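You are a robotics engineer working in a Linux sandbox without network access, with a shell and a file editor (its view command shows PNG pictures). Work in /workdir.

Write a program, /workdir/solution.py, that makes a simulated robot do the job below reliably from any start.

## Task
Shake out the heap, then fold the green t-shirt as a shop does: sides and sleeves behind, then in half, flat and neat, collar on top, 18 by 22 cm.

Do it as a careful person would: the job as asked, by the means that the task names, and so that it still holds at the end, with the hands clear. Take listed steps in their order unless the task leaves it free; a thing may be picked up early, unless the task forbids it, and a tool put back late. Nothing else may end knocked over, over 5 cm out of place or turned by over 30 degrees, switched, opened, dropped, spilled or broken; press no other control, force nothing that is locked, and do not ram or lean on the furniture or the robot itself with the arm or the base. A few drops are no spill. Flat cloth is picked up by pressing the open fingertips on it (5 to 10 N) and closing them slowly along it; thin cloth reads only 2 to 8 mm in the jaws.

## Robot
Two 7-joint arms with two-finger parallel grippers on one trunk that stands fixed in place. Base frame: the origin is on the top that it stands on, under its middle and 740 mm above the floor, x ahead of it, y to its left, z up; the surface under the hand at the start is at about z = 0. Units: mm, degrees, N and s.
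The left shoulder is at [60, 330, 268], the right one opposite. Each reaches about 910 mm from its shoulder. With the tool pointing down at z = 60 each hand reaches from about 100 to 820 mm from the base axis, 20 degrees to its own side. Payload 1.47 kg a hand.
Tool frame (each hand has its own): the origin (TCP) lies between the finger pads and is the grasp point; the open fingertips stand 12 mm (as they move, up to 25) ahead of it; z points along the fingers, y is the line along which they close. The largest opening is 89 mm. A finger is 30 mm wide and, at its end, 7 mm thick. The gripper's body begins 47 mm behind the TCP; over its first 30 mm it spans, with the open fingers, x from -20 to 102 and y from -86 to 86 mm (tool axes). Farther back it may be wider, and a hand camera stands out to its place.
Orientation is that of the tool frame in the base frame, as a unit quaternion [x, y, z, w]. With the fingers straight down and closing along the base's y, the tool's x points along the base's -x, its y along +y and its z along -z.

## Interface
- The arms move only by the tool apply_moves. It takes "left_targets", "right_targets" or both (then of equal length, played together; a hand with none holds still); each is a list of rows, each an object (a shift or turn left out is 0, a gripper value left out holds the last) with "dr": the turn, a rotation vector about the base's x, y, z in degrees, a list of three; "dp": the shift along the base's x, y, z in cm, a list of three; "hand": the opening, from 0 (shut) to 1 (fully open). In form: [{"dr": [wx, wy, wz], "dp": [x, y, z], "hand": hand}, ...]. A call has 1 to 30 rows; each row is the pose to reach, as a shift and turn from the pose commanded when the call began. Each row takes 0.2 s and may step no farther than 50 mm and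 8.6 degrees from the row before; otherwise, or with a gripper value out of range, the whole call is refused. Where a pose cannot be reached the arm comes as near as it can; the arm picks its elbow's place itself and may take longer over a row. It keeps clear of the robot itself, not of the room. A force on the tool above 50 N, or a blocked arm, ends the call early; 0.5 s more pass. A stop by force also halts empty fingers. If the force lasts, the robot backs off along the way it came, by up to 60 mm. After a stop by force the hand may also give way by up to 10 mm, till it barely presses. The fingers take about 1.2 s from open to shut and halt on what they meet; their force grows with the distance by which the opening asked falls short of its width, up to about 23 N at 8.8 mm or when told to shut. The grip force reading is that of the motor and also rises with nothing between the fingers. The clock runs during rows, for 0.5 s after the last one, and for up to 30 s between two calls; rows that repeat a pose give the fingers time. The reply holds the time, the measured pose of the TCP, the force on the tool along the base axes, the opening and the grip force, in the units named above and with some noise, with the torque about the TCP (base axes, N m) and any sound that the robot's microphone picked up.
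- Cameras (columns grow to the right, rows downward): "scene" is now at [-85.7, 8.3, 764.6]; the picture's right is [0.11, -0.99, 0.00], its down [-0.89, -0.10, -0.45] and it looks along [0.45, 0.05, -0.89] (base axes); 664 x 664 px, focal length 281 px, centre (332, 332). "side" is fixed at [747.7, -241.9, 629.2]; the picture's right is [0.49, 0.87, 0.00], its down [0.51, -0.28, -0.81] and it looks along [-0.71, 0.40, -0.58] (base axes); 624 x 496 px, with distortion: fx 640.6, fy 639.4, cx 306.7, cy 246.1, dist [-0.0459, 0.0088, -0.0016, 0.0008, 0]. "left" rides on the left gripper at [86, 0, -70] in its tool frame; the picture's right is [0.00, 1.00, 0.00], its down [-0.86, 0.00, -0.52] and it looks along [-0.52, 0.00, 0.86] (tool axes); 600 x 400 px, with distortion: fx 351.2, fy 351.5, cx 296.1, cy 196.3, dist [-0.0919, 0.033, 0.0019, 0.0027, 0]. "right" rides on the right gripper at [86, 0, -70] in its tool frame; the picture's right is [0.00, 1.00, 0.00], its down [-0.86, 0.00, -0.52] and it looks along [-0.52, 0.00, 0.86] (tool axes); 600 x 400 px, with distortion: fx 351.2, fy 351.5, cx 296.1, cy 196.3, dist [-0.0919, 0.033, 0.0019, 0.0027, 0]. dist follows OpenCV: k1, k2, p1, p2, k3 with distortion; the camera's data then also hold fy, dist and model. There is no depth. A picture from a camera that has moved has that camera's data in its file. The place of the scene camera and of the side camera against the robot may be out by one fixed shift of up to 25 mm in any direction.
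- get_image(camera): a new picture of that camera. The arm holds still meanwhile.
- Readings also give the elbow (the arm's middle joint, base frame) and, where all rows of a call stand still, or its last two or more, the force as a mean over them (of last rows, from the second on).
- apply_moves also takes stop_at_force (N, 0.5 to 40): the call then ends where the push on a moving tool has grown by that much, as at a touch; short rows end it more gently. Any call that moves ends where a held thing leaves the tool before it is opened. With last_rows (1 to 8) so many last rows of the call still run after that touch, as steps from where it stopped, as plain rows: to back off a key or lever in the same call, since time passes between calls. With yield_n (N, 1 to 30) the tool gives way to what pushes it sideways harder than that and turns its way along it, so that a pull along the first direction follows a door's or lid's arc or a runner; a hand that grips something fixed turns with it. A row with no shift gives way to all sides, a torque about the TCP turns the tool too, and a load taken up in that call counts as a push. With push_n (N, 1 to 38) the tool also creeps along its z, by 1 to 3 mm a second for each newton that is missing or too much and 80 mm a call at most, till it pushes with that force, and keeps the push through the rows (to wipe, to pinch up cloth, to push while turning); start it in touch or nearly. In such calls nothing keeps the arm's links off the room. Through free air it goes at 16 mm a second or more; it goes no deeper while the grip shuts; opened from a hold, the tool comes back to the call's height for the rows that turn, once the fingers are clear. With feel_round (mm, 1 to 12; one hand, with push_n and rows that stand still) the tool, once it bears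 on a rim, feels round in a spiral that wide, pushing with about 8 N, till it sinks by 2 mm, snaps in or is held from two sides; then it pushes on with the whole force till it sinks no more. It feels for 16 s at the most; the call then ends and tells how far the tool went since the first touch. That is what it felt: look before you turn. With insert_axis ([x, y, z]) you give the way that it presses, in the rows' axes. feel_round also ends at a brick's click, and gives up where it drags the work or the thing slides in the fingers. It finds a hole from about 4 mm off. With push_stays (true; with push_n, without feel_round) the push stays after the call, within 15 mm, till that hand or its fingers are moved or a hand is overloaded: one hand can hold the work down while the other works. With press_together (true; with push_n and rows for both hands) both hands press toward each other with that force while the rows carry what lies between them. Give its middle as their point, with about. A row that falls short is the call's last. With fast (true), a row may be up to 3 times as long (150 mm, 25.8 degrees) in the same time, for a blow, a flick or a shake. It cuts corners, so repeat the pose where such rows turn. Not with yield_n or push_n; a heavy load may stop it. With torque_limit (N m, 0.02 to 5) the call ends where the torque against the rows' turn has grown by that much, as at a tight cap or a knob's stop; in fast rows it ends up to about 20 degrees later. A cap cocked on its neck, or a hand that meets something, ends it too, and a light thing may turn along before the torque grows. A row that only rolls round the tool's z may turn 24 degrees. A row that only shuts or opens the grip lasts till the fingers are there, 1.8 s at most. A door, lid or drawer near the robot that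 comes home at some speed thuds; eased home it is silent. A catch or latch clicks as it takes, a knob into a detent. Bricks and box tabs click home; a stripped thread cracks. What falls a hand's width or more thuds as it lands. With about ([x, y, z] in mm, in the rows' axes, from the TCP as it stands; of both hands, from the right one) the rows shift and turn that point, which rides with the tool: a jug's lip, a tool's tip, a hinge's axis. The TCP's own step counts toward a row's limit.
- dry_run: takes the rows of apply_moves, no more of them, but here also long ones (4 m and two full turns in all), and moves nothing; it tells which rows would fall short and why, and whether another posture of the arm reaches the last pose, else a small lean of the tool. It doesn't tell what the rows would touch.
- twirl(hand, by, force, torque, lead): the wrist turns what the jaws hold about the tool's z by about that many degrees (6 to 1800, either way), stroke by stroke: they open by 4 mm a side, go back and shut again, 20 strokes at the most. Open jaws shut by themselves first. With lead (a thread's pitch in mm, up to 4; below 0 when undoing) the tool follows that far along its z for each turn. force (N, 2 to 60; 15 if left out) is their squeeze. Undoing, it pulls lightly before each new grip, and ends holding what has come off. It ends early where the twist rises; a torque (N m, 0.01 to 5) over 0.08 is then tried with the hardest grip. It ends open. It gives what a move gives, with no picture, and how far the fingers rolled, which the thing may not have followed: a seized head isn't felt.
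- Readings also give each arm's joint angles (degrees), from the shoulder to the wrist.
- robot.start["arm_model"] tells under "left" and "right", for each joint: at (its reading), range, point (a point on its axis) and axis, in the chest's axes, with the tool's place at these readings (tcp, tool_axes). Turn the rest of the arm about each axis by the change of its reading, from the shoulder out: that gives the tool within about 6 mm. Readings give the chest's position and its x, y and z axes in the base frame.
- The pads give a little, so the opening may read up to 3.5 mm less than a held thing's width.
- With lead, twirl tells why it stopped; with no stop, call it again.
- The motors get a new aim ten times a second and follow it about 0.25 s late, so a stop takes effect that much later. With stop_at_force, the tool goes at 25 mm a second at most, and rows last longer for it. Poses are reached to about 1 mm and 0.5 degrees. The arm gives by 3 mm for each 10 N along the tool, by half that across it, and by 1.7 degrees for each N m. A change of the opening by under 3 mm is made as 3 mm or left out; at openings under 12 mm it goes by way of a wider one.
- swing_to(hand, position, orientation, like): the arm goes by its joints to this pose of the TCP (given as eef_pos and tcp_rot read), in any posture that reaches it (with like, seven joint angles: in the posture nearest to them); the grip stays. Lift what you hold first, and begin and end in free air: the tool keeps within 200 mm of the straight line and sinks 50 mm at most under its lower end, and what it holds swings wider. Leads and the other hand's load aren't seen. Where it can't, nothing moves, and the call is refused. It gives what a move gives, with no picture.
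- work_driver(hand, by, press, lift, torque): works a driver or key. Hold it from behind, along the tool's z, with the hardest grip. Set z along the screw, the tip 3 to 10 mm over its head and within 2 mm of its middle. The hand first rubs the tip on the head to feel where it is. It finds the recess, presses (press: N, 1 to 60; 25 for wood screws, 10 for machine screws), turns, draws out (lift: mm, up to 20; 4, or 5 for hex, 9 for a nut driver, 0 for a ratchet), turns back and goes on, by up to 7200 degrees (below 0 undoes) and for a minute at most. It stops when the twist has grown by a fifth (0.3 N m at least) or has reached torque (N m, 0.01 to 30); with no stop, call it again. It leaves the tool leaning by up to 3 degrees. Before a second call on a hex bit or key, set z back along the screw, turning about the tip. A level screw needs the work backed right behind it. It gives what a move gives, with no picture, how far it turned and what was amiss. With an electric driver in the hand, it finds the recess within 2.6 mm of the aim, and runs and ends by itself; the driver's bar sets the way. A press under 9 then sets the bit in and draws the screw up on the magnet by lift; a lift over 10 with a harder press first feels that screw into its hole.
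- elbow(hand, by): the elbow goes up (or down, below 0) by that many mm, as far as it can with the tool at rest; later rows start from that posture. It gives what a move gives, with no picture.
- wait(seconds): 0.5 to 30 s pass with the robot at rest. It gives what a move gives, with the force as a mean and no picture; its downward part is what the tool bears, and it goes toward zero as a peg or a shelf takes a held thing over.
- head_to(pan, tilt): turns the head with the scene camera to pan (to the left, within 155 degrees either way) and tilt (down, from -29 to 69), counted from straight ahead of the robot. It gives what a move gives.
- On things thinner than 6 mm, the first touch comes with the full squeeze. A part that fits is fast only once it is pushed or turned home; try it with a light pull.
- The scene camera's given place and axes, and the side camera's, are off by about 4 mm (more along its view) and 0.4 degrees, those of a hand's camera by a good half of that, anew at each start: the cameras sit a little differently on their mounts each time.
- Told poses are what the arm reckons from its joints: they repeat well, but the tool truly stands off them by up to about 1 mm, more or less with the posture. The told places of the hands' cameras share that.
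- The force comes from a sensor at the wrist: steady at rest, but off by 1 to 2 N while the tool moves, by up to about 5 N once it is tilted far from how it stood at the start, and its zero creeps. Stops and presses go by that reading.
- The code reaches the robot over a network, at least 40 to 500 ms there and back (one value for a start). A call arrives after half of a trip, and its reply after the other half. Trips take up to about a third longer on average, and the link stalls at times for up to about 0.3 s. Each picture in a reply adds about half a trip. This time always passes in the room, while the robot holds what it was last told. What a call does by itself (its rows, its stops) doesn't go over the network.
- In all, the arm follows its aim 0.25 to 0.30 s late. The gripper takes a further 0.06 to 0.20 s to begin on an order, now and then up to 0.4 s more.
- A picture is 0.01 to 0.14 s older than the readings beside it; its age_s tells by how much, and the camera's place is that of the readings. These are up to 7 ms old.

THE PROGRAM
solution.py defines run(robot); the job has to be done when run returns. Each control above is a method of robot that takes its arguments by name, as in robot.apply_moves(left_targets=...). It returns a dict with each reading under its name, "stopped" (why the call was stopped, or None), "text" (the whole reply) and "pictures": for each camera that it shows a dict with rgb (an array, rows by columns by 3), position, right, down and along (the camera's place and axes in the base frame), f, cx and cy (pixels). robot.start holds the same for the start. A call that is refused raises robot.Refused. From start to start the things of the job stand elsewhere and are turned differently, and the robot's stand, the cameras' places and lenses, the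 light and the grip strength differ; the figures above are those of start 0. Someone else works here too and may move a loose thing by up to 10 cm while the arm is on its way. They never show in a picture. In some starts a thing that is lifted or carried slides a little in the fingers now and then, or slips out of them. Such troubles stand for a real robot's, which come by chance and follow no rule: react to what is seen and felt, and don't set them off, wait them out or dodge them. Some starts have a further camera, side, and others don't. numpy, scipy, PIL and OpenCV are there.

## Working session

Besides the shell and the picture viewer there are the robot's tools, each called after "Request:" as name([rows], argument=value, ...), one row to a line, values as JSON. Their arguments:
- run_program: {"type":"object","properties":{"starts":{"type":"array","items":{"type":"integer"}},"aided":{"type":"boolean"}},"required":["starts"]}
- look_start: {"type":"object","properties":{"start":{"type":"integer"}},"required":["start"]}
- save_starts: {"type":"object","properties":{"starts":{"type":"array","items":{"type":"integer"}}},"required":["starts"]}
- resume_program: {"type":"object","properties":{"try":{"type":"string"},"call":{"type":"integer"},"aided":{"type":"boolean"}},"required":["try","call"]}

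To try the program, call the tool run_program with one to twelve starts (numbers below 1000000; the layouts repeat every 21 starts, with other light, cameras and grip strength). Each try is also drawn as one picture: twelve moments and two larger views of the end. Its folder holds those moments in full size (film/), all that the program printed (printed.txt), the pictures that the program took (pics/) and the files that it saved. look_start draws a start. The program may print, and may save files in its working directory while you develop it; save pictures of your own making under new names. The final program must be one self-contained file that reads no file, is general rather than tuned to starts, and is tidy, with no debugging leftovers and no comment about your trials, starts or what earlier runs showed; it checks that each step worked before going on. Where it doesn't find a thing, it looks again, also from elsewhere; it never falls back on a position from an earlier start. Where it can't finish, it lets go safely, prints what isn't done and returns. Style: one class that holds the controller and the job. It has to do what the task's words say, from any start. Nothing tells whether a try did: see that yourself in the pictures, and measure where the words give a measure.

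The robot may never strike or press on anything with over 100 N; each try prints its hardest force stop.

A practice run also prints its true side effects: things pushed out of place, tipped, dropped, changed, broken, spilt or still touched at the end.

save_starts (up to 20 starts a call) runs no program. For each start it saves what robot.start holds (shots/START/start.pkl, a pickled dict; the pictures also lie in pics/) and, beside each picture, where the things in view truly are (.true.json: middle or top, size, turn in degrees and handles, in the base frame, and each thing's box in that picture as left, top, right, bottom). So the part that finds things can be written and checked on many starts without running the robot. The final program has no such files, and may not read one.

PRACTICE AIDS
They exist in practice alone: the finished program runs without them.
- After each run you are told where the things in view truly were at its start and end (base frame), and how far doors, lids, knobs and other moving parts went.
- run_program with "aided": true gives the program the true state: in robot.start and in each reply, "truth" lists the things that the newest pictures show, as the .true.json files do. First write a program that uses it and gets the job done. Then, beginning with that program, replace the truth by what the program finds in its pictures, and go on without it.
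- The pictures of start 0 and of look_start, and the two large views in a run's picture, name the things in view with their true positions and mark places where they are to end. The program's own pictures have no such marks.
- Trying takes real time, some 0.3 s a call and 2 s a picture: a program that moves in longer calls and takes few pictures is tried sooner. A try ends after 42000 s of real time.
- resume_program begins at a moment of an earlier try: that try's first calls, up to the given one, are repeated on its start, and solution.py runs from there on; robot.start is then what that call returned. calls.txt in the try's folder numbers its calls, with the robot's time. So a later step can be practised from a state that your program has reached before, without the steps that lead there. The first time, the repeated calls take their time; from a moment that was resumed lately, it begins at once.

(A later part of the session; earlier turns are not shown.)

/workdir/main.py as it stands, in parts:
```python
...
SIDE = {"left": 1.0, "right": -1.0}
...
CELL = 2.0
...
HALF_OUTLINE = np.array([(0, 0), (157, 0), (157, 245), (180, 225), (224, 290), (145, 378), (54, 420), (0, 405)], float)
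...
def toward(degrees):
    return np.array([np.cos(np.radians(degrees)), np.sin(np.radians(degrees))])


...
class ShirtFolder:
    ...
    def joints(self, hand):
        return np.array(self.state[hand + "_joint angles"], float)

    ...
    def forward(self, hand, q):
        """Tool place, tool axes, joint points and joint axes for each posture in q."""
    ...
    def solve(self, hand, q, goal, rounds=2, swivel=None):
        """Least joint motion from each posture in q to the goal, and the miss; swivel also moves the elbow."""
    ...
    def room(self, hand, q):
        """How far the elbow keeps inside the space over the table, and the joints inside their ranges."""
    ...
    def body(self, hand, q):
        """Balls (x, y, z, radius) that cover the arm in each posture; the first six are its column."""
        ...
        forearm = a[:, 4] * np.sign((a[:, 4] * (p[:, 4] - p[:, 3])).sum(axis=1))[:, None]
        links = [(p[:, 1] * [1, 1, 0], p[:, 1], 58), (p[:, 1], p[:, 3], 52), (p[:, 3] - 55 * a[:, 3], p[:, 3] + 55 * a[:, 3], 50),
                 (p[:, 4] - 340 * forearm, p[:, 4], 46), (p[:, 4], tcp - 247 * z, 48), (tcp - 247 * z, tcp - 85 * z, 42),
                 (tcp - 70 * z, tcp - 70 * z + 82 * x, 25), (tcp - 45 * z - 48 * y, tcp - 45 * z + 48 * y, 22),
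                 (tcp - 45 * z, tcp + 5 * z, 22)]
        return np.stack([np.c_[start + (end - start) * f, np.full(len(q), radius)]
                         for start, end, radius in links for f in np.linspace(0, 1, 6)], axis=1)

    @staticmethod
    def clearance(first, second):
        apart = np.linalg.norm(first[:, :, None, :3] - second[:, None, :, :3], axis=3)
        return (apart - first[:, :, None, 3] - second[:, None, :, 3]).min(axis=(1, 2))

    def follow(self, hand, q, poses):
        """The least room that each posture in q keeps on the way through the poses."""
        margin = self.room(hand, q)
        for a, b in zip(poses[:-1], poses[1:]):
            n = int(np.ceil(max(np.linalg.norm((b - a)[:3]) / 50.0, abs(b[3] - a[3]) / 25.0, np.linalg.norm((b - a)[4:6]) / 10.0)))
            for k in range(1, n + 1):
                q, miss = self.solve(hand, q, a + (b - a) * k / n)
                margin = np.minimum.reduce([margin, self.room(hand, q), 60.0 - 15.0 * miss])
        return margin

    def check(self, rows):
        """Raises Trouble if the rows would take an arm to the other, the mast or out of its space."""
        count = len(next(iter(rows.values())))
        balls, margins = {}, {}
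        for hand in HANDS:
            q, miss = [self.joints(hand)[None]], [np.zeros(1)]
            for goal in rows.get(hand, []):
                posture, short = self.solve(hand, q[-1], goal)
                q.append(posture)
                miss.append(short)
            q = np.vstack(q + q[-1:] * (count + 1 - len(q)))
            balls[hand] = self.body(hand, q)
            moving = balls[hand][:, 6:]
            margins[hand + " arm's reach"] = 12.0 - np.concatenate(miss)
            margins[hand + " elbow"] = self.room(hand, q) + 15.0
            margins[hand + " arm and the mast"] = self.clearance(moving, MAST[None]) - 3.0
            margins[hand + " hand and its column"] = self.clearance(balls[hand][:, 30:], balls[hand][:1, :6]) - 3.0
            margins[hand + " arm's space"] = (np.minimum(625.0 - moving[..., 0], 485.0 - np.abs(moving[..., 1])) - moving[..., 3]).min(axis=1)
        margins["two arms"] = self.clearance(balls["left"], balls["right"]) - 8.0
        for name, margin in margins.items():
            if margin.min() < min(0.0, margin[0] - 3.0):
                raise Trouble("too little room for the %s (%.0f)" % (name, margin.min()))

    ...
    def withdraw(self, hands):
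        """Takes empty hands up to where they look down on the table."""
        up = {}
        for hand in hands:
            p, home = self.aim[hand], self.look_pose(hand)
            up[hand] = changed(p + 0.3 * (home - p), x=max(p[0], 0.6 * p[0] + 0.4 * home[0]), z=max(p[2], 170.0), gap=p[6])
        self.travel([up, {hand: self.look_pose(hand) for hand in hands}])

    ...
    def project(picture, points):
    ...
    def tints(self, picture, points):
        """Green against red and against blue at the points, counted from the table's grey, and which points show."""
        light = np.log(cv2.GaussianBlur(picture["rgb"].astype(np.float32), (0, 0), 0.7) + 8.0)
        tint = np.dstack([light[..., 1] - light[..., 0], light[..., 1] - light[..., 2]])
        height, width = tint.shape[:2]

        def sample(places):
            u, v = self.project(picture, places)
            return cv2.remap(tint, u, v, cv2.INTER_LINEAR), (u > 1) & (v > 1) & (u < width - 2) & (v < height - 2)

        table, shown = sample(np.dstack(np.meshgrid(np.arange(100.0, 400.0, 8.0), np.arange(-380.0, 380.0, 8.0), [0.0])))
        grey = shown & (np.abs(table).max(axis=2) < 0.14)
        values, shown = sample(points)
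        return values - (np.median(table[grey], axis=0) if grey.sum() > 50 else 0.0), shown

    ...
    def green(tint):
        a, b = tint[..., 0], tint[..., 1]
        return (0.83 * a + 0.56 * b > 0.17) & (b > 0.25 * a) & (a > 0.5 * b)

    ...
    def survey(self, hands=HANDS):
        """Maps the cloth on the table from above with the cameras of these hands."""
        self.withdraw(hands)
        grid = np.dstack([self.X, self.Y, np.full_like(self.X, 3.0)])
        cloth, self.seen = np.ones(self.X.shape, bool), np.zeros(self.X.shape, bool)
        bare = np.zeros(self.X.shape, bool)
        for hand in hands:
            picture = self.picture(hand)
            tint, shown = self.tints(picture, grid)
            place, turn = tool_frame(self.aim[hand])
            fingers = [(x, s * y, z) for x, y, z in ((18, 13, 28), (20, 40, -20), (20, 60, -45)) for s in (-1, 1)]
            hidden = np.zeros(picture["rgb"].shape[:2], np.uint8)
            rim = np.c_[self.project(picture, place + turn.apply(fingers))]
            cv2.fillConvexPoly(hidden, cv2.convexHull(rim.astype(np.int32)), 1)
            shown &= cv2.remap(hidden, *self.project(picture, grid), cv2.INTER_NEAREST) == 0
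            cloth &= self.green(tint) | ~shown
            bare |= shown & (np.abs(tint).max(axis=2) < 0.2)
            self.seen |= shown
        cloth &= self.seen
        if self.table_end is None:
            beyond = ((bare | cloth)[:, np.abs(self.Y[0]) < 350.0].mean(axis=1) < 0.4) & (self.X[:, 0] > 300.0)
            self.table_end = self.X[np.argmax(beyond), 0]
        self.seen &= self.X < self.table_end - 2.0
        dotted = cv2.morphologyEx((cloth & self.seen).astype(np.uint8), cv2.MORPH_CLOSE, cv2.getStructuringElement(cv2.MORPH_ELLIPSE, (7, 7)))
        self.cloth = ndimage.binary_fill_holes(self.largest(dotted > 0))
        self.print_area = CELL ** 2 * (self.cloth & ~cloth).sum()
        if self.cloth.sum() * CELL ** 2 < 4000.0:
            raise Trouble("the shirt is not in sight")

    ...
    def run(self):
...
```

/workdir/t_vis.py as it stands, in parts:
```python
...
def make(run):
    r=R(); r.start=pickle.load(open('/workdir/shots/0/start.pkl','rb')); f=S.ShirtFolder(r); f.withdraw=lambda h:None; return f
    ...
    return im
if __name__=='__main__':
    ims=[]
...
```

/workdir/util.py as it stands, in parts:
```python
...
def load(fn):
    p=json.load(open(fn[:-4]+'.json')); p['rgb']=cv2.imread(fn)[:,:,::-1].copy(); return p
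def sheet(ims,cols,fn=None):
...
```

View /workdir/v/a.png

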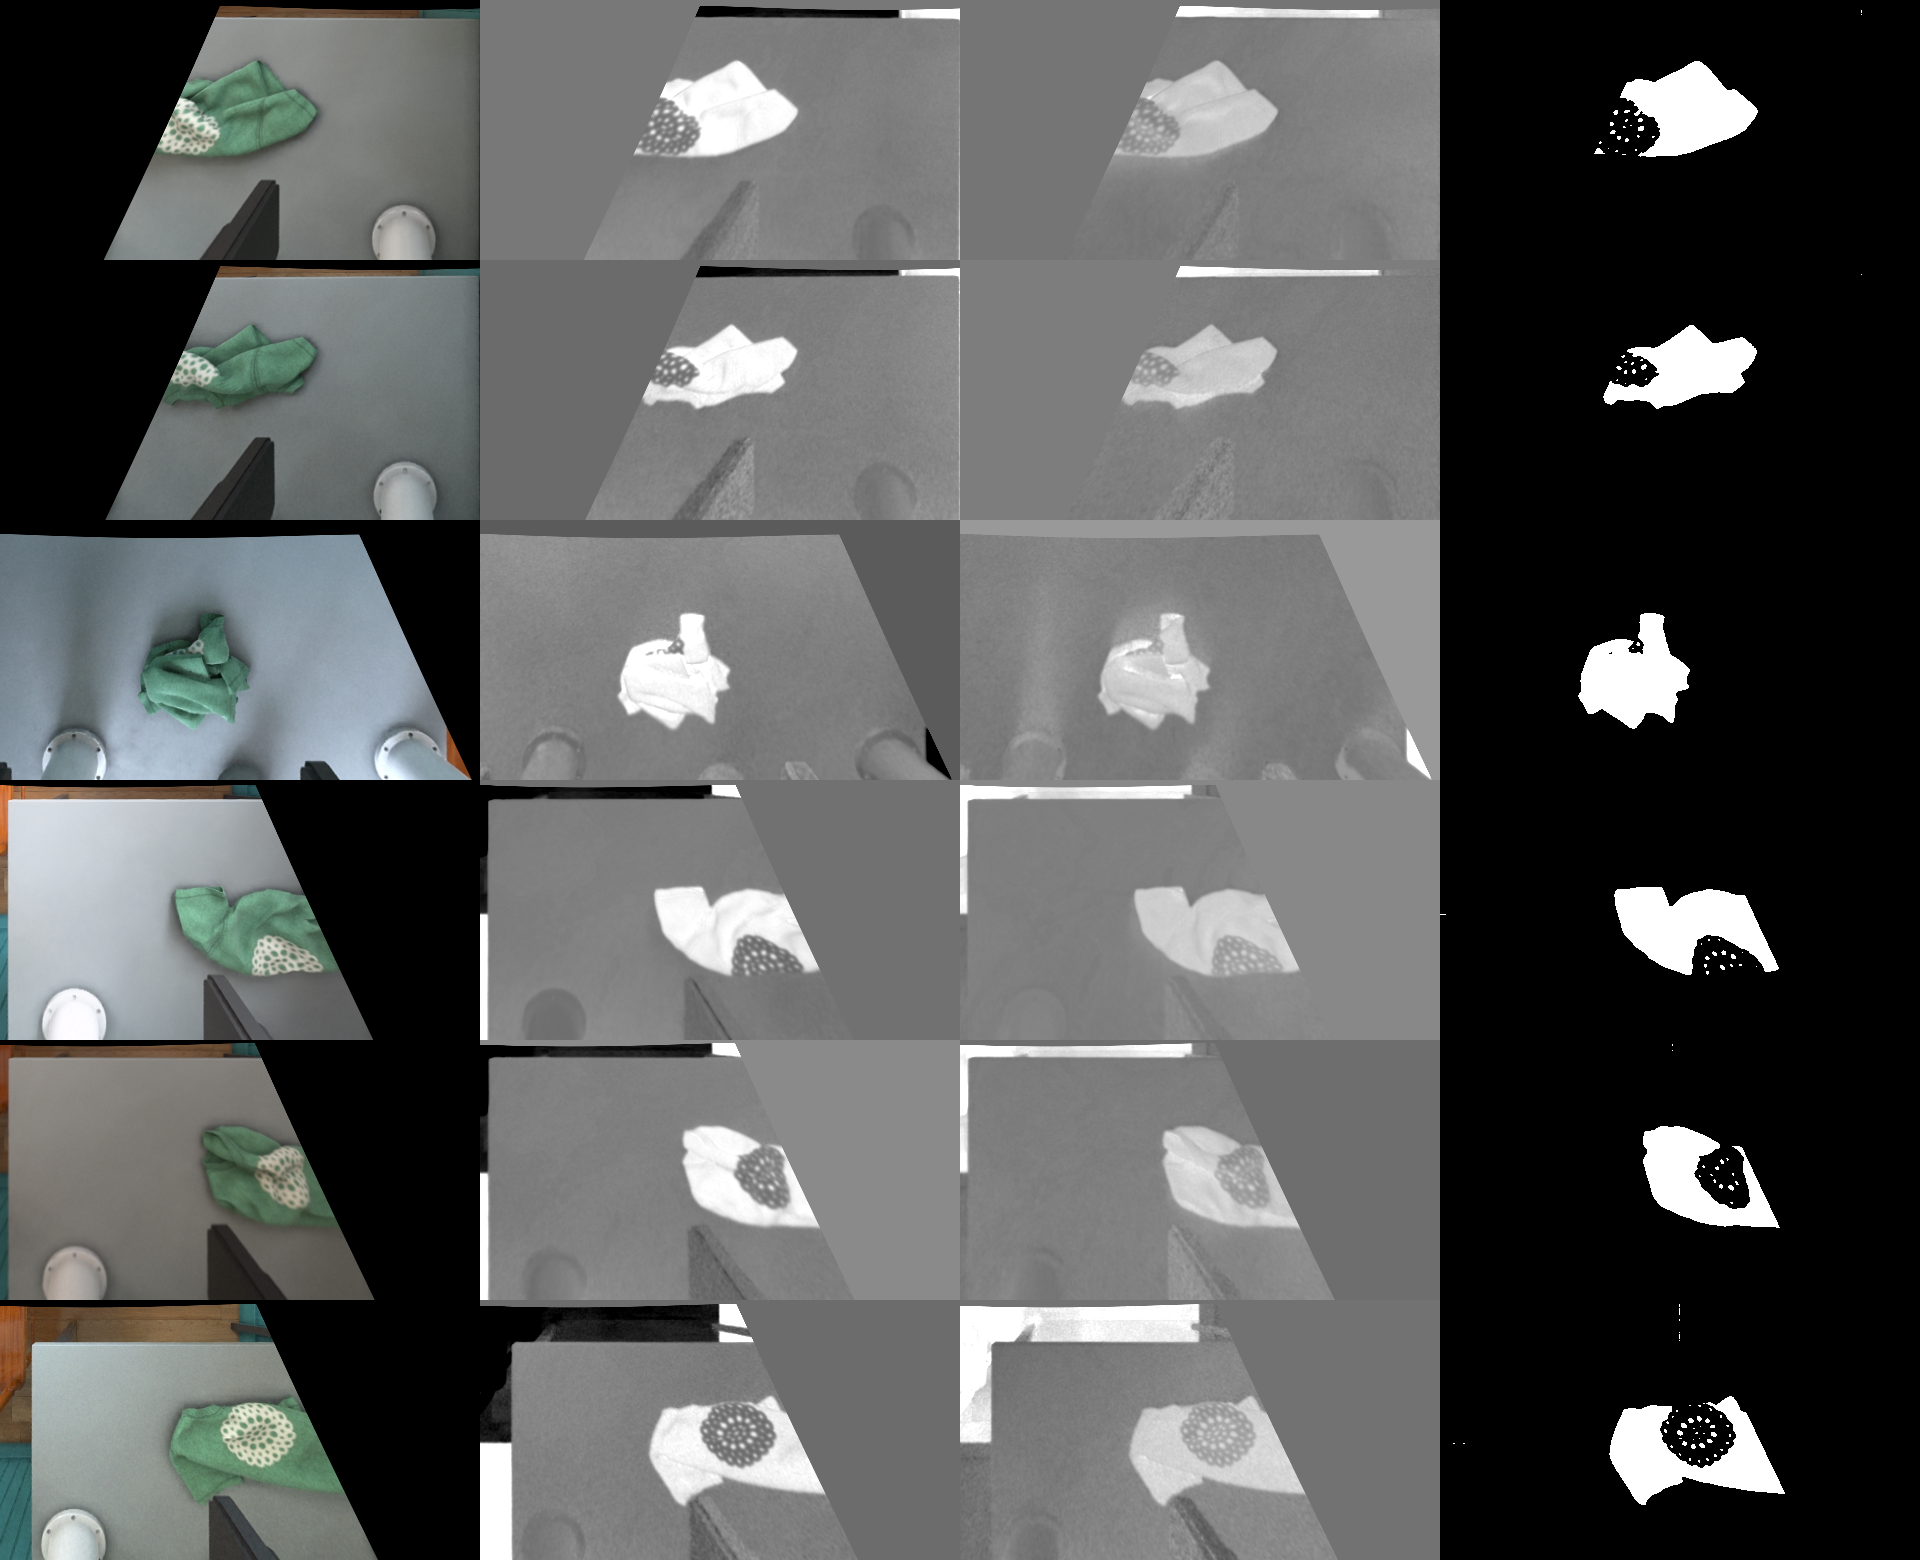

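```bash
cd /workdir && python3 - <<'EOF'
s=open('main.py').read()
s=s.replace('''        """Green against red and against blue at the points, counted from the table's grey, and which points show."""''','''        """Green against red, green against blue and brightness at the points, counted from the table's, and which points show."""''')
s=s.replace('''tint = np.dstack([light[..., 1] - light[..., 0], light[..., 1] - light[..., 2]])''','''tint = np.dstack([light[..., 1] - light[..., 0], light[..., 1] - light[..., 2], light[..., 1]])''')
s=s.replace('''grey = shown & (np.abs(table).max(axis=2) < 0.14)''','''grey = shown & (np.abs(table[..., :2]).max(axis=2) < 0.14)''')
s=s.replace('''    @staticmethod
    def largest(mask):''','''    @staticmethod
    def cream(tint):
        a, b = tint[..., 0], tint[..., 1]
        return (b - 0.35 * a > 0.075) & (a > -0.22) & (b < 0.28) & (tint[..., 2] > -0.2)

    @staticmethod
    def largest(mask):''')
s=s.replace('''        bare = np.zeros(self.X.shape, bool)
''','''        bare, green = np.zeros(self.X.shape, bool), np.zeros(self.X.shape, bool)
''')
s=s.replace('''            cloth &= self.green(tint) | ~shown
            bare |= shown & (np.abs(tint).max(axis=2) < 0.2)
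''','''            dyed = self.green(tint)
            dotted = ndimage.binary_erosion(ndimage.binary_dilation(dyed, iterations=9), iterations=7)
            cloth &= dyed | (self.cream(tint) & dotted) | ~shown
            green |= dyed & shown
            bare |= shown & (np.abs(tint[..., :2]).max(axis=2) < 0.2)
''')
s=s.replace('''self.table_end = self.X[np.argmax(beyond), 0]
        self.seen &= self.X < self.table_end - 2.0
        dotted = cv2.morphologyEx((cloth & self.seen).astype(np.uint8), cv2.MORPH_CLOSE, cv2.getStructuringElement(cv2.MORPH_ELLIPSE, (7, 7)))
        self.cloth = ndimage.binary_fill_holes(self.largest(dotted > 0))
        self.print_area = CELL ** 2 * (self.cloth & ~cloth).sum()''','''self.table_end = self.X[np.argmax(beyond), 0] - 3.0
        self.seen &= self.X < self.table_end
        self.cloth = ndimage.binary_fill_holes(self.largest(ndimage.binary_closing(cloth & self.seen, iterations=2)))
        self.print_area = CELL ** 2 * ndimage.binary_opening(self.cloth & ~green).sum()''')
open('main.py','w').write(s)
EOF
cat main.py dev.py > solution.py; python3 t_vis.py
cat > fakebot.py <<'EOF'
"""Kinematic stand-in for the robot: checks row limits and plays min-norm IK."""
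import pickle,numpy as np
from scipy.spatial.transform import Rotation
import solution as S
class Fake:
    class Refused(Exception): pass
    def __init__(s,n):
        s.start=pickle.load(open(f'/workdir/shots/{n}/start.pkl','rb'))
        s.c=S.ShirtFolder(s); s.q={h:s.c.joints(h) for h in S.HANDS}; s.t=0; s.w={h:89. for h in S.HANDS}; s.calls=0; s.span=400
        s.cmd={h:(np.array(s.start[h+'_eef_pos']),Rotation.from_quat(s.start[h+'_tcp_rot'])) for h in S.HANDS}
        s.worst=dict(miss=0,room=99,arms=999)
    def reply(s,stopped=None):
        r=dict(s.start); r['time_s']=s.t; r['stopped']=stopped; r['text']='time'; r['truth']=None; s.calls+=1
        for h in S.HANDS:
            t,R,p,a=s.c.forward(h,s.q[h][None]); r[h+'_eef_pos']=t[0].tolist(); r[h+'_tcp_rot']=Rotation.from_matrix(R[0]).as_quat().tolist()
            r[h+'_joint angles']=s.q[h].tolist(); r[h+'_elbow']=p[0,3].tolist(); r[h+'_gripper_width']=max(s.w[h],4.); r[h+'_contact_force']=[0,0,0]
        return r
    def ik(s,h,q,tcp,turn):
        f=S.tool_frame; S.tool_frame=lambda p:(tcp,turn)
        try: q,m=s.c.solve(h,q[None],None,rounds=4)
        finally: S.tool_frame=f
        return q[0],m[0]
    def apply_moves(s,left_targets=None,right_targets=None,fast=False,stop_at_force=None,**k):
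        T={h:t for h,t in (('left',left_targets),('right',right_targets)) if t}; n=len(next(iter(T.values()))); assert 0<n<=30 and all(len(t)==n for t in T.values())
        base=dict(s.cmd); w=s.worst
        for i in range(n):
            for h,t in T.items():
                tcp=base[h][0]+10*np.array(t[i]['dp']); turn=Rotation.from_rotvec(t[i]['dr'],degrees=True)*base[h][1]
                d=np.linalg.norm(tcp-s.cmd[h][0]); a=np.degrees((turn*s.cmd[h][1].inv()).magnitude()); m=3 if fast else 1
                assert d<=50*m and a<=8.6*m, f'row {i} {h} {d} {a}'
                s.cmd[h]=(tcp,turn); s.q[h],miss=s.ik(h,s.q[h],tcp,turn); s.w[h]=t[i]['hand']*89
                w['miss']=max(w['miss'],miss); w['room']=min(w['room'],s.c.room(h,s.q[h][None])[0])
            w['arms']=min(w['arms'],s.c.clearance(*[s.c.body(h,s.q[h][None]) for h in S.HANDS])[0])
            s.t+=0.4 if stop_at_force else 0.2
            if stop_at_force and np.linalg.norm(s.cmd['left'][0]-s.cmd['right'][0])>s.span: s.t+=.7; return s.reply('force')
        s.t+=0.7
        return s.reply()
    def swing_to(s,hand,position,orientation,like):
        s.cmd[hand]=(np.array(position),Rotation.from_quat(orientation)); s.q[hand],m=s.ik(hand,np.array(like),*s.cmd[hand]); s.t+=2; return s.reply()
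EOF
cat > t_mc.py <<'EOF'
import sys,traceback,collections,time
import numpy as np, cv2
import solution as S
from fakebot import Fake
WHOLE=np.vstack([S.HALF_OUTLINE,S.HALF_OUTLINE[-2:0:-1]*(-1,1)])
class T(S.ShirtFolder):
    ATTEMPTS,LEAN,RISE,HRISE=1,20.,.6,.6
    def note(s): pass
    def poly(s,P):
        m=np.zeros(s.X.shape,np.uint8); c=((np.array(P)-(s.X[0,0],s.Y[0,0]))/S.CELL)[:,::-1]; cv2.fillPoly(m,[np.round(c).astype(np.int32)],1); s.cloth=m>0; s.seen=s.X<s.table_end; s.cloth&=s.seen; s.print_area=0
    def survey(s,hands=S.HANDS):
        s.withdraw(hands); s.robot.t+=.5*len(hands)
        if s.shape is not None: s.poly(s.shape)
    def pick_up(s):
        r=s.rng; c=np.array([r.uniform(230,s.table_end-130),r.uniform(-110,110)]); a=np.arange(14)*360/14+r.uniform(0,360)
        s.poly([c+(80 if k%2 else r.uniform(90,135))*S.toward(t) for k,t in enumerate(a)]); return super().pick_up()
    def trail_from_one(s,h):
        super().trail_from_one(h); r=s.rng; g=S.SIDE[h]; tip=np.array([320+r.uniform(-50,50),g*(-150+r.uniform(-40,100))]); d=90*g+r.uniform(-50,50)
        s.shape=[tip,tip+90*S.toward(d-40),s.aim[h][:2],tip+90*S.toward(d+40)][::1]
    def hanging(s,hands):
        d=s.rng.uniform(380,480) if len(hands)==1 else s.rng.uniform(200,400); s.robot.t+=.5
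        return np.zeros(3),np.array([0,d,0]),s.rng.choice([0,9000])
    def stretch(s):
        s.robot.span=s.rng.uniform(290,460); return super().stretch()
    def hand_to_move(s,span,*a):
        s.loops-=1
        if s.loops<0: return None
        return str(s.rng.choice(S.HANDS))
    def stretch_done(s): pass
    def trail_from_both(s,d):
        super().trail_from_both(d); r=s.rng
        if s.loops==0 and s.byhem:
            c=np.array([205+r.uniform(-25,40),r.uniform(-40,40)]); t=r.uniform(-15,15); u=S.toward(t); v=S.toward(t+90)
            s.shape=[c+157*v,c+157*v+200*u,c-157*v+200*u,c-157*v]
        else:
            tip=np.array([205+r.uniform(-30,50),r.uniform(-130,130)]); d=r.uniform(-35,35)
            s.shape=[tip,tip+120*S.toward(d-45),s.aim['right'][:2]*.8+tip*.2,s.aim['left'][:2]*.8+tip*.2,tip+120*S.toward(d+45)]
    def lay_out(s,span):
        super().lay_out(min(span,290)); r=s.rng; t=r.uniform(-3,3); s.A=np.array([S.toward(t),S.toward(t-90)]); s.O=np.array([325+r.uniform(-10,10),187+r.uniform(-10,10)]); s.shape=s.O+WHOLE@s.A
    def fold_side(s,side,origin,axes,line,mx):
        o=super().fold_side(side,origin,axes,line,mx); s.O=o
        W=WHOLE.copy(); W[:,0]=np.clip(W[:,0],-90,90 if side>0 else 999); s.shape=o+W@s.A; return o
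    def fold_in_half(s):
        super().fold_in_half(); s.shape=s.O+np.array([(-90,0),(90,0),(90,215),(-90,215)])@s.A
    def put_down(s):
        tb=sys.exc_info()[2]; s.where=[f.name for f in traceback.extract_tb(tb)][1:-1]; s.why=str(sys.exc_info()[1]); s.at={h:p.round().astype(int).tolist() for h,p in s.aim.items()}
        super().put_down()
def trial(seed,verbose=False):
    rng=np.random.default_rng(seed); r=Fake(seed%21); f=T(r); f.rng=rng; f.table_end=float(rng.choice([435,455,500,505])); f.loops=int(rng.integers(1,4)); f.byhem=rng.random()<.6
    f.shape=[(250,-50),(350,-50),(350,50),(250,50)]; f.why=None
    import io,contextlib
    o=io.StringIO()
    try:
        with contextlib.redirect_stdout(o): f.run()
    except S.Trouble as e:
        print(seed,'UNCAUGHT',e,[x.name for x in traceback.extract_tb(sys.exc_info()[2])][2:-1])
    print(seed,f.table_end,'t %.0f calls %d'%(r.t,r.calls),{k:round(float(v)) for k,v in r.worst.items()},*( (f.why,f.where,f.at) if f.why else ('ok',)))
    if verbose: print(o.getvalue())
if __name__=='__main__':
    for k in range(int(sys.argv[1]),int(sys.argv[2])): trial(k,len(sys.argv)>3)
EOF
time python3 t_mc.py 0 12
```

```text
006_start0 503.0 300.0 -186.0 837.0
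006_start1 457.0 231.0 -69.0 54.0
006_start7 501.0 150.0 24.0 72.0
006_start8 501.0 282.0 111.0 360.0
006_start13 505.0 276.0 -135.0 225.0
006_start14 505.0 201.0 15.0 63.0
0 505.0 t 60 calls 27 {'miss': 0, 'room': 14, 'arms': 81} too little room for the left arm's reach (-8) ['open_up', 'take_tail', 'pinch', 'travel', 'move'] {'left': [430, 170, 430, 0, 0, 0, 0], 'right': [450, -184, 30, 0, 0, 0, 0]}
1 455.0 t 65 calls 30 {'miss': 0, 'room': 17, 'arms': 103} too little room for the right arm's reach (-4) ['open_up', 'stretch', 'stretch', 'travel', 'move'] {'left': [415, 175, 30, 0, 0, 0, 0], 'right': [252, -58, 1, 89, 0, 0, 0]}
2 505.0 t 148 calls 64 {'miss': 0, 'room': 6, 'arms': 25} ok
3 505.0 t 78 calls 35 {'miss': 0, 'room': 13, 'arms': 46} too little room for the left arm's reach (-2) ['open_up', 'take_hem', 'travel', 'move'] {'left': [210, 175, 3, -96, -1, -7, 0], 'right': [181, -102, 1, 84, 0, 0, 0]}
4 500.0 t 98 calls 45 {'miss': 0, 'room': 5, 'arms': 103} too little room for the right arm's reach (-0) ['open_up', 'stretch', 'stretch', 'shake', 'move'] {'left': [400, 164, 490, -60, 0, 0, 0], 'right': [400, -164, 490, 49, 0, 0, 0]}
5 500.0 t 76 calls 34 {'miss': 0, 'room': -2, 'arms': 95} too little room for the left arm's reach (-5) ['open_up', 'stretch', 'stretch', 'shake', 'move'] {'left': [400, 147, 490, -11, 0, 0, 0], 'right': [400, -147, 490, 60, 0, 0, 0]}
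6 455.0 t 186 calls 82 {'miss': 0, 'room': 7, 'arms': 26} ok
7 505.0 t 69 calls 30 {'miss': 0, 'room': 9, 'arms': 60} too little room for the left arm's reach (-3) ['open_up', 'stretch', 'stretch', 'travel', 'move'] {'left': [208, -86, 1, -82, 0, 0, 0], 'right': [450, -213, 30, 0, 0, 0, 0]}
8 500.0 t 150 calls 64 {'miss': 0, 'room': 4, 'arms': 24} ok
9 455.0 t 103 calls 44 {'miss': 0, 'room': 21, 'arms': 34} too little room for the right arm's reach (-2) ['open_up', 'stretch', 'stretch', 'travel', 'move'] {'left': [415, 222, 30, -18, 0, 0, 0], 'right': [246, 22, 1, 119, 0, 0, 0]}
10 505.0 t 135 calls 58 {'miss': 0, 'room': 10, 'arms': 56} too little room for the left arm's reach (-5) ['open_up', 'take_hem', 'shake', 'move'] {'left': [380, 140, 530, -90, 0, 0, 0], 'right': [380, -140, 530, 90, 0, 0, 0]}
11 435.0 t 158 calls 70 {'miss': 0, 'room': 5, 'arms': 25} ok
real	0m20.948s
user	0m20.976s
sys	0m0.155s
```

View /workdir/v/a.png

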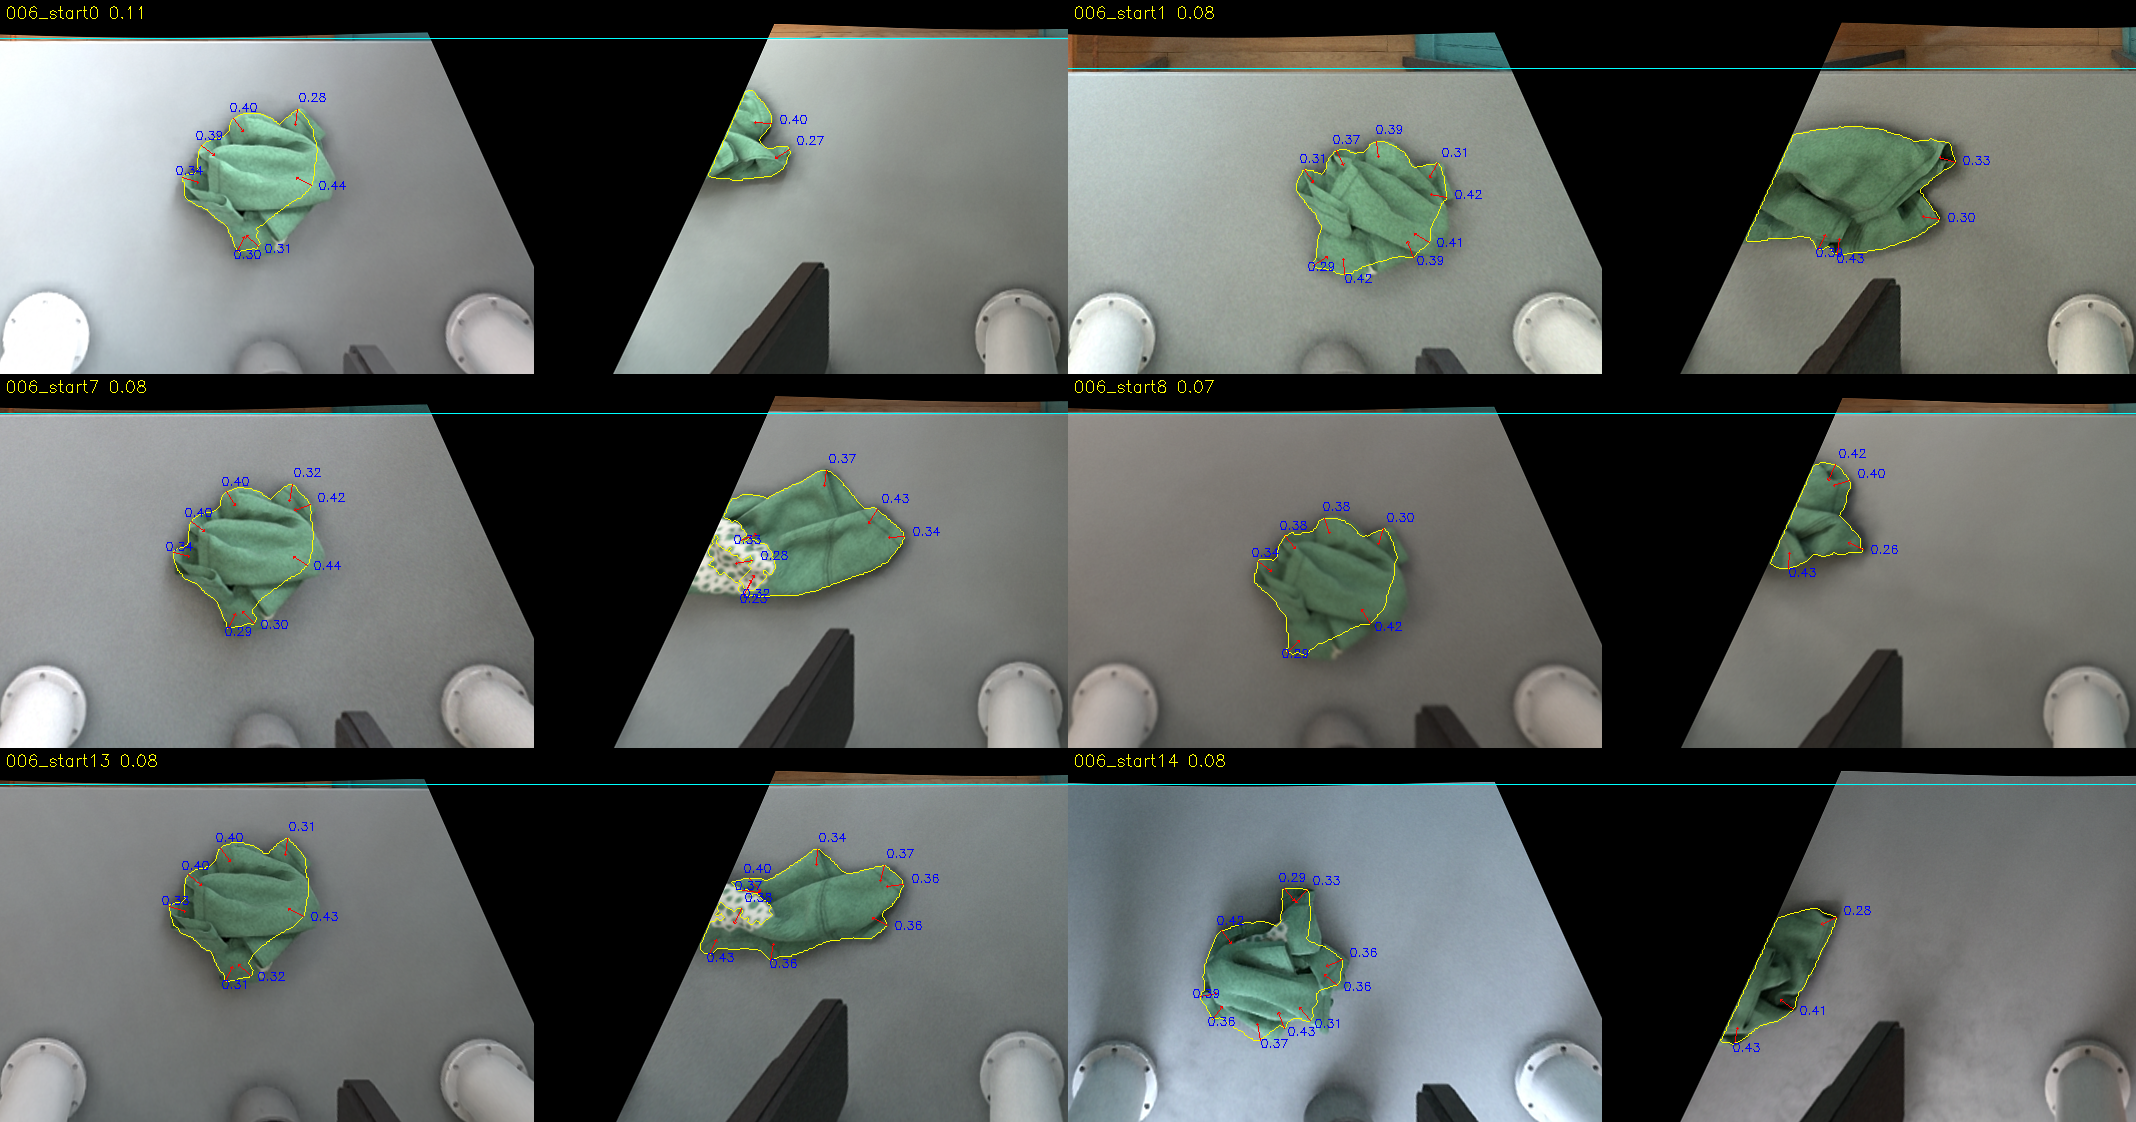

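```bash
cd /workdir && python3 - <<'EOF'
s=open('main.py').read()
s=s.replace('''            dotted = ndimage.binary_erosion(ndimage.binary_dilation(dyed, iterations=9), iterations=7)
            cloth &= dyed | (self.cream(tint) & dotted) | ~shown
''','''            cloth &= dyed | (self.cream(tint) & ndimage.binary_dilation(dyed, iterations=14)) | ~shown
''')
s=s.replace("posture, short = self.solve(hand, q[-1], goal)","posture, short = self.solve(hand, q[-1], goal, rounds=3)")
open('main.py','w').write(s)
EOF
cat main.py dev.py > solution.py
cat > t_pr.py <<'EOF'
from t_vis import *
ims=[]
for run,cam,k in (('006_start7','right',2),('006_start13','right',2),('006_start14','left',1),('006_start14','left',3),('006_start0','left',3),('006_start8','left',3),('006_start1','left',3),('006_start7','left',3)):
    f=make(run)
    fs=sorted(glob.glob(f'runs/{run}/pics/*_{cam}.png')); p=load(fs[min(k,len(fs)-1)])
    grid=np.dstack([f.X,f.Y,np.full_like(f.X,3.)])
    tint,shown=f.tints(p,grid)
    fl=lambda a:a[::-1,::-1]
    u,v=f.project(p,grid); rgb=cv2.remap(p['rgb'][:,:,::-1].copy(),u,v,cv2.INTER_LINEAR)
    m=np.dstack([0*shown,f.green(tint),f.cream(tint)]).astype(np.uint8)*255
    hole=ndimage.binary_opening(ndimage.binary_closing(f.green(tint),iterations=8)&~f.green(tint))
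    print(run,np.percentile(tint[hole],(10,50,90),axis=0).round(2).tolist())
    ims+= [fl(rgb), fl(m)]
sheet([np.ascontiguousarray(i[40:300]) for i in ims],4,'v/a.png')
EOF
sed -i 's/^from t_vis import \*/from t_vis import *\nfrom scipy import ndimage/' t_pr.py; python3 t_pr.py; time python3 t_mc.py 0 24
```

```text
006_start7 [[-0.02, 0.02, 0.13], [0.02, 0.06, 0.34], [0.09, 0.11, 0.56]]
006_start13 [[-0.03, 0.03, 0.15], [0.01, 0.07, 0.4], [0.09, 0.11, 0.56]]
006_start14 [[0.01, 0.04, -0.89], [0.05, 0.1, -0.11], [0.1, 0.13, 0.01]]
006_start14 [[0.03, 0.03, -1.62], [0.05, 0.08, -1.29], [0.13, 0.1, 0.16]]
006_start0 [[-0.04, 0.07, -0.22], [-0.0, 0.1, -0.0], [0.07, 0.13, 0.15]]
006_start8 [[-0.01, 0.07, -0.14], [0.03, 0.1, 0.16], [0.09, 0.14, 0.3]]
006_start1 [[-0.04, 0.08, 0.04], [-0.01, 0.1, 0.21], [0.06, 0.14, 0.32]]
006_start7 [[-0.05, 0.08, -0.36], [-0.0, 0.12, 0.0], [0.07, 0.18, 0.26]]
0 505.0 t 183 calls 81 {'miss': 0, 'room': 7, 'arms': 29} ok
1 455.0 t 96 calls 42 {'miss': 0, 'room': 15, 'arms': 64} too little room for the left arm's reach (-20) ['open_up', 'stretch', 'stretch', 'travel', 'move'] {'left': [233, -65, 1, -111, 0, 0, 0], 'right': [415, -222, 30, 60, 0, 0, 0]}
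2 505.0 t 148 calls 64 {'miss': 0, 'room': 6, 'arms': 25} ok
3 505.0 t 155 calls 68 {'miss': 0, 'room': 6, 'arms': 27} ok
4 500.0 t 205 calls 92 {'miss': 0, 'room': 9, 'arms': 27} ok
5 500.0 t 198 calls 88 {'miss': 0, 'room': 6, 'arms': 25} ok
6 455.0 t 186 calls 82 {'miss': 0, 'room': 7, 'arms': 26} ok
7 505.0 t 180 calls 78 {'miss': 0, 'room': 2, 'arms': 27} ok
8 500.0 t 150 calls 64 {'miss': 0, 'room': 4, 'arms': 24} ok
9 455.0 t 154 calls 65 {'miss': 0, 'room': -4, 'arms': 11} too little room for the right arm and the mast (-5) ['lay_out', 'lay_out', 'move'] {'left': [480, -273, 445, -166, 0, 39, 0], 'right': [200, -273, 445, 0, 25, 24, 0]}
10 505.0 t 210 calls 91 {'miss': 0, 'room': 6, 'arms': 25} ok
11 435.0 t 158 calls 70 {'miss': 0, 'room': 5, 'arms': 25} ok
12 500.0 t 152 calls 64 {'miss': 0, 'room': 6, 'arms': 22} ok
13 505.0 t 200 calls 89 {'miss': 0, 'room': 8, 'arms': 20} ok
14 435.0 t 59 calls 26 {'miss': 0, 'room': 19, 'arms': 91} too little room for the two arms (-7) ['open_up', 'take_tail', 'pinch', 'travel', 'move'] {'left': [395, 193, 30, -28, 0, 0, 0], 'right': [430, -170, 430, 0, 0, 0, 0]}
15 505.0 t 214 calls 93 {'miss': 0, 'room': 7, 'arms': 15} ok
16 500.0 t 174 calls 76 {'miss': 0, 'room': 5, 'arms': 20} ok
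17 500.0 t 209 calls 91 {'miss': 0, 'room': 6, 'arms': 25} ok
18 505.0 t 178 calls 78 {'miss': 0, 'room': 9, 'arms': 27} ok
19 500.0 t 184 calls 80 {'miss': 0, 'room': 10, 'arms': 17} ok
20 505.0 t 144 calls 64 {'miss': 0, 'room': 8, 'arms': 23} ok
21 455.0 t 205 calls 91 {'miss': 0, 'room': 5, 'arms': 20} ok
22 505.0 t 176 calls 77 {'miss': 0, 'room': 6, 'arms': 25} ok
23 435.0 t 123 calls 52 {'miss': 0, 'room': 11, 'arms': 9} too little room for the two arms (-4) ['open_up', 'take_tail', 'pinch', 'travel', 'move'] {'left': [395, 203, 30, -60, 0, 0, 0], 'right': [430, -170, 430, 0, 0, 0, 0]}
real	1m10.660s
user	1m10.539s
sys	0m0.238s
```

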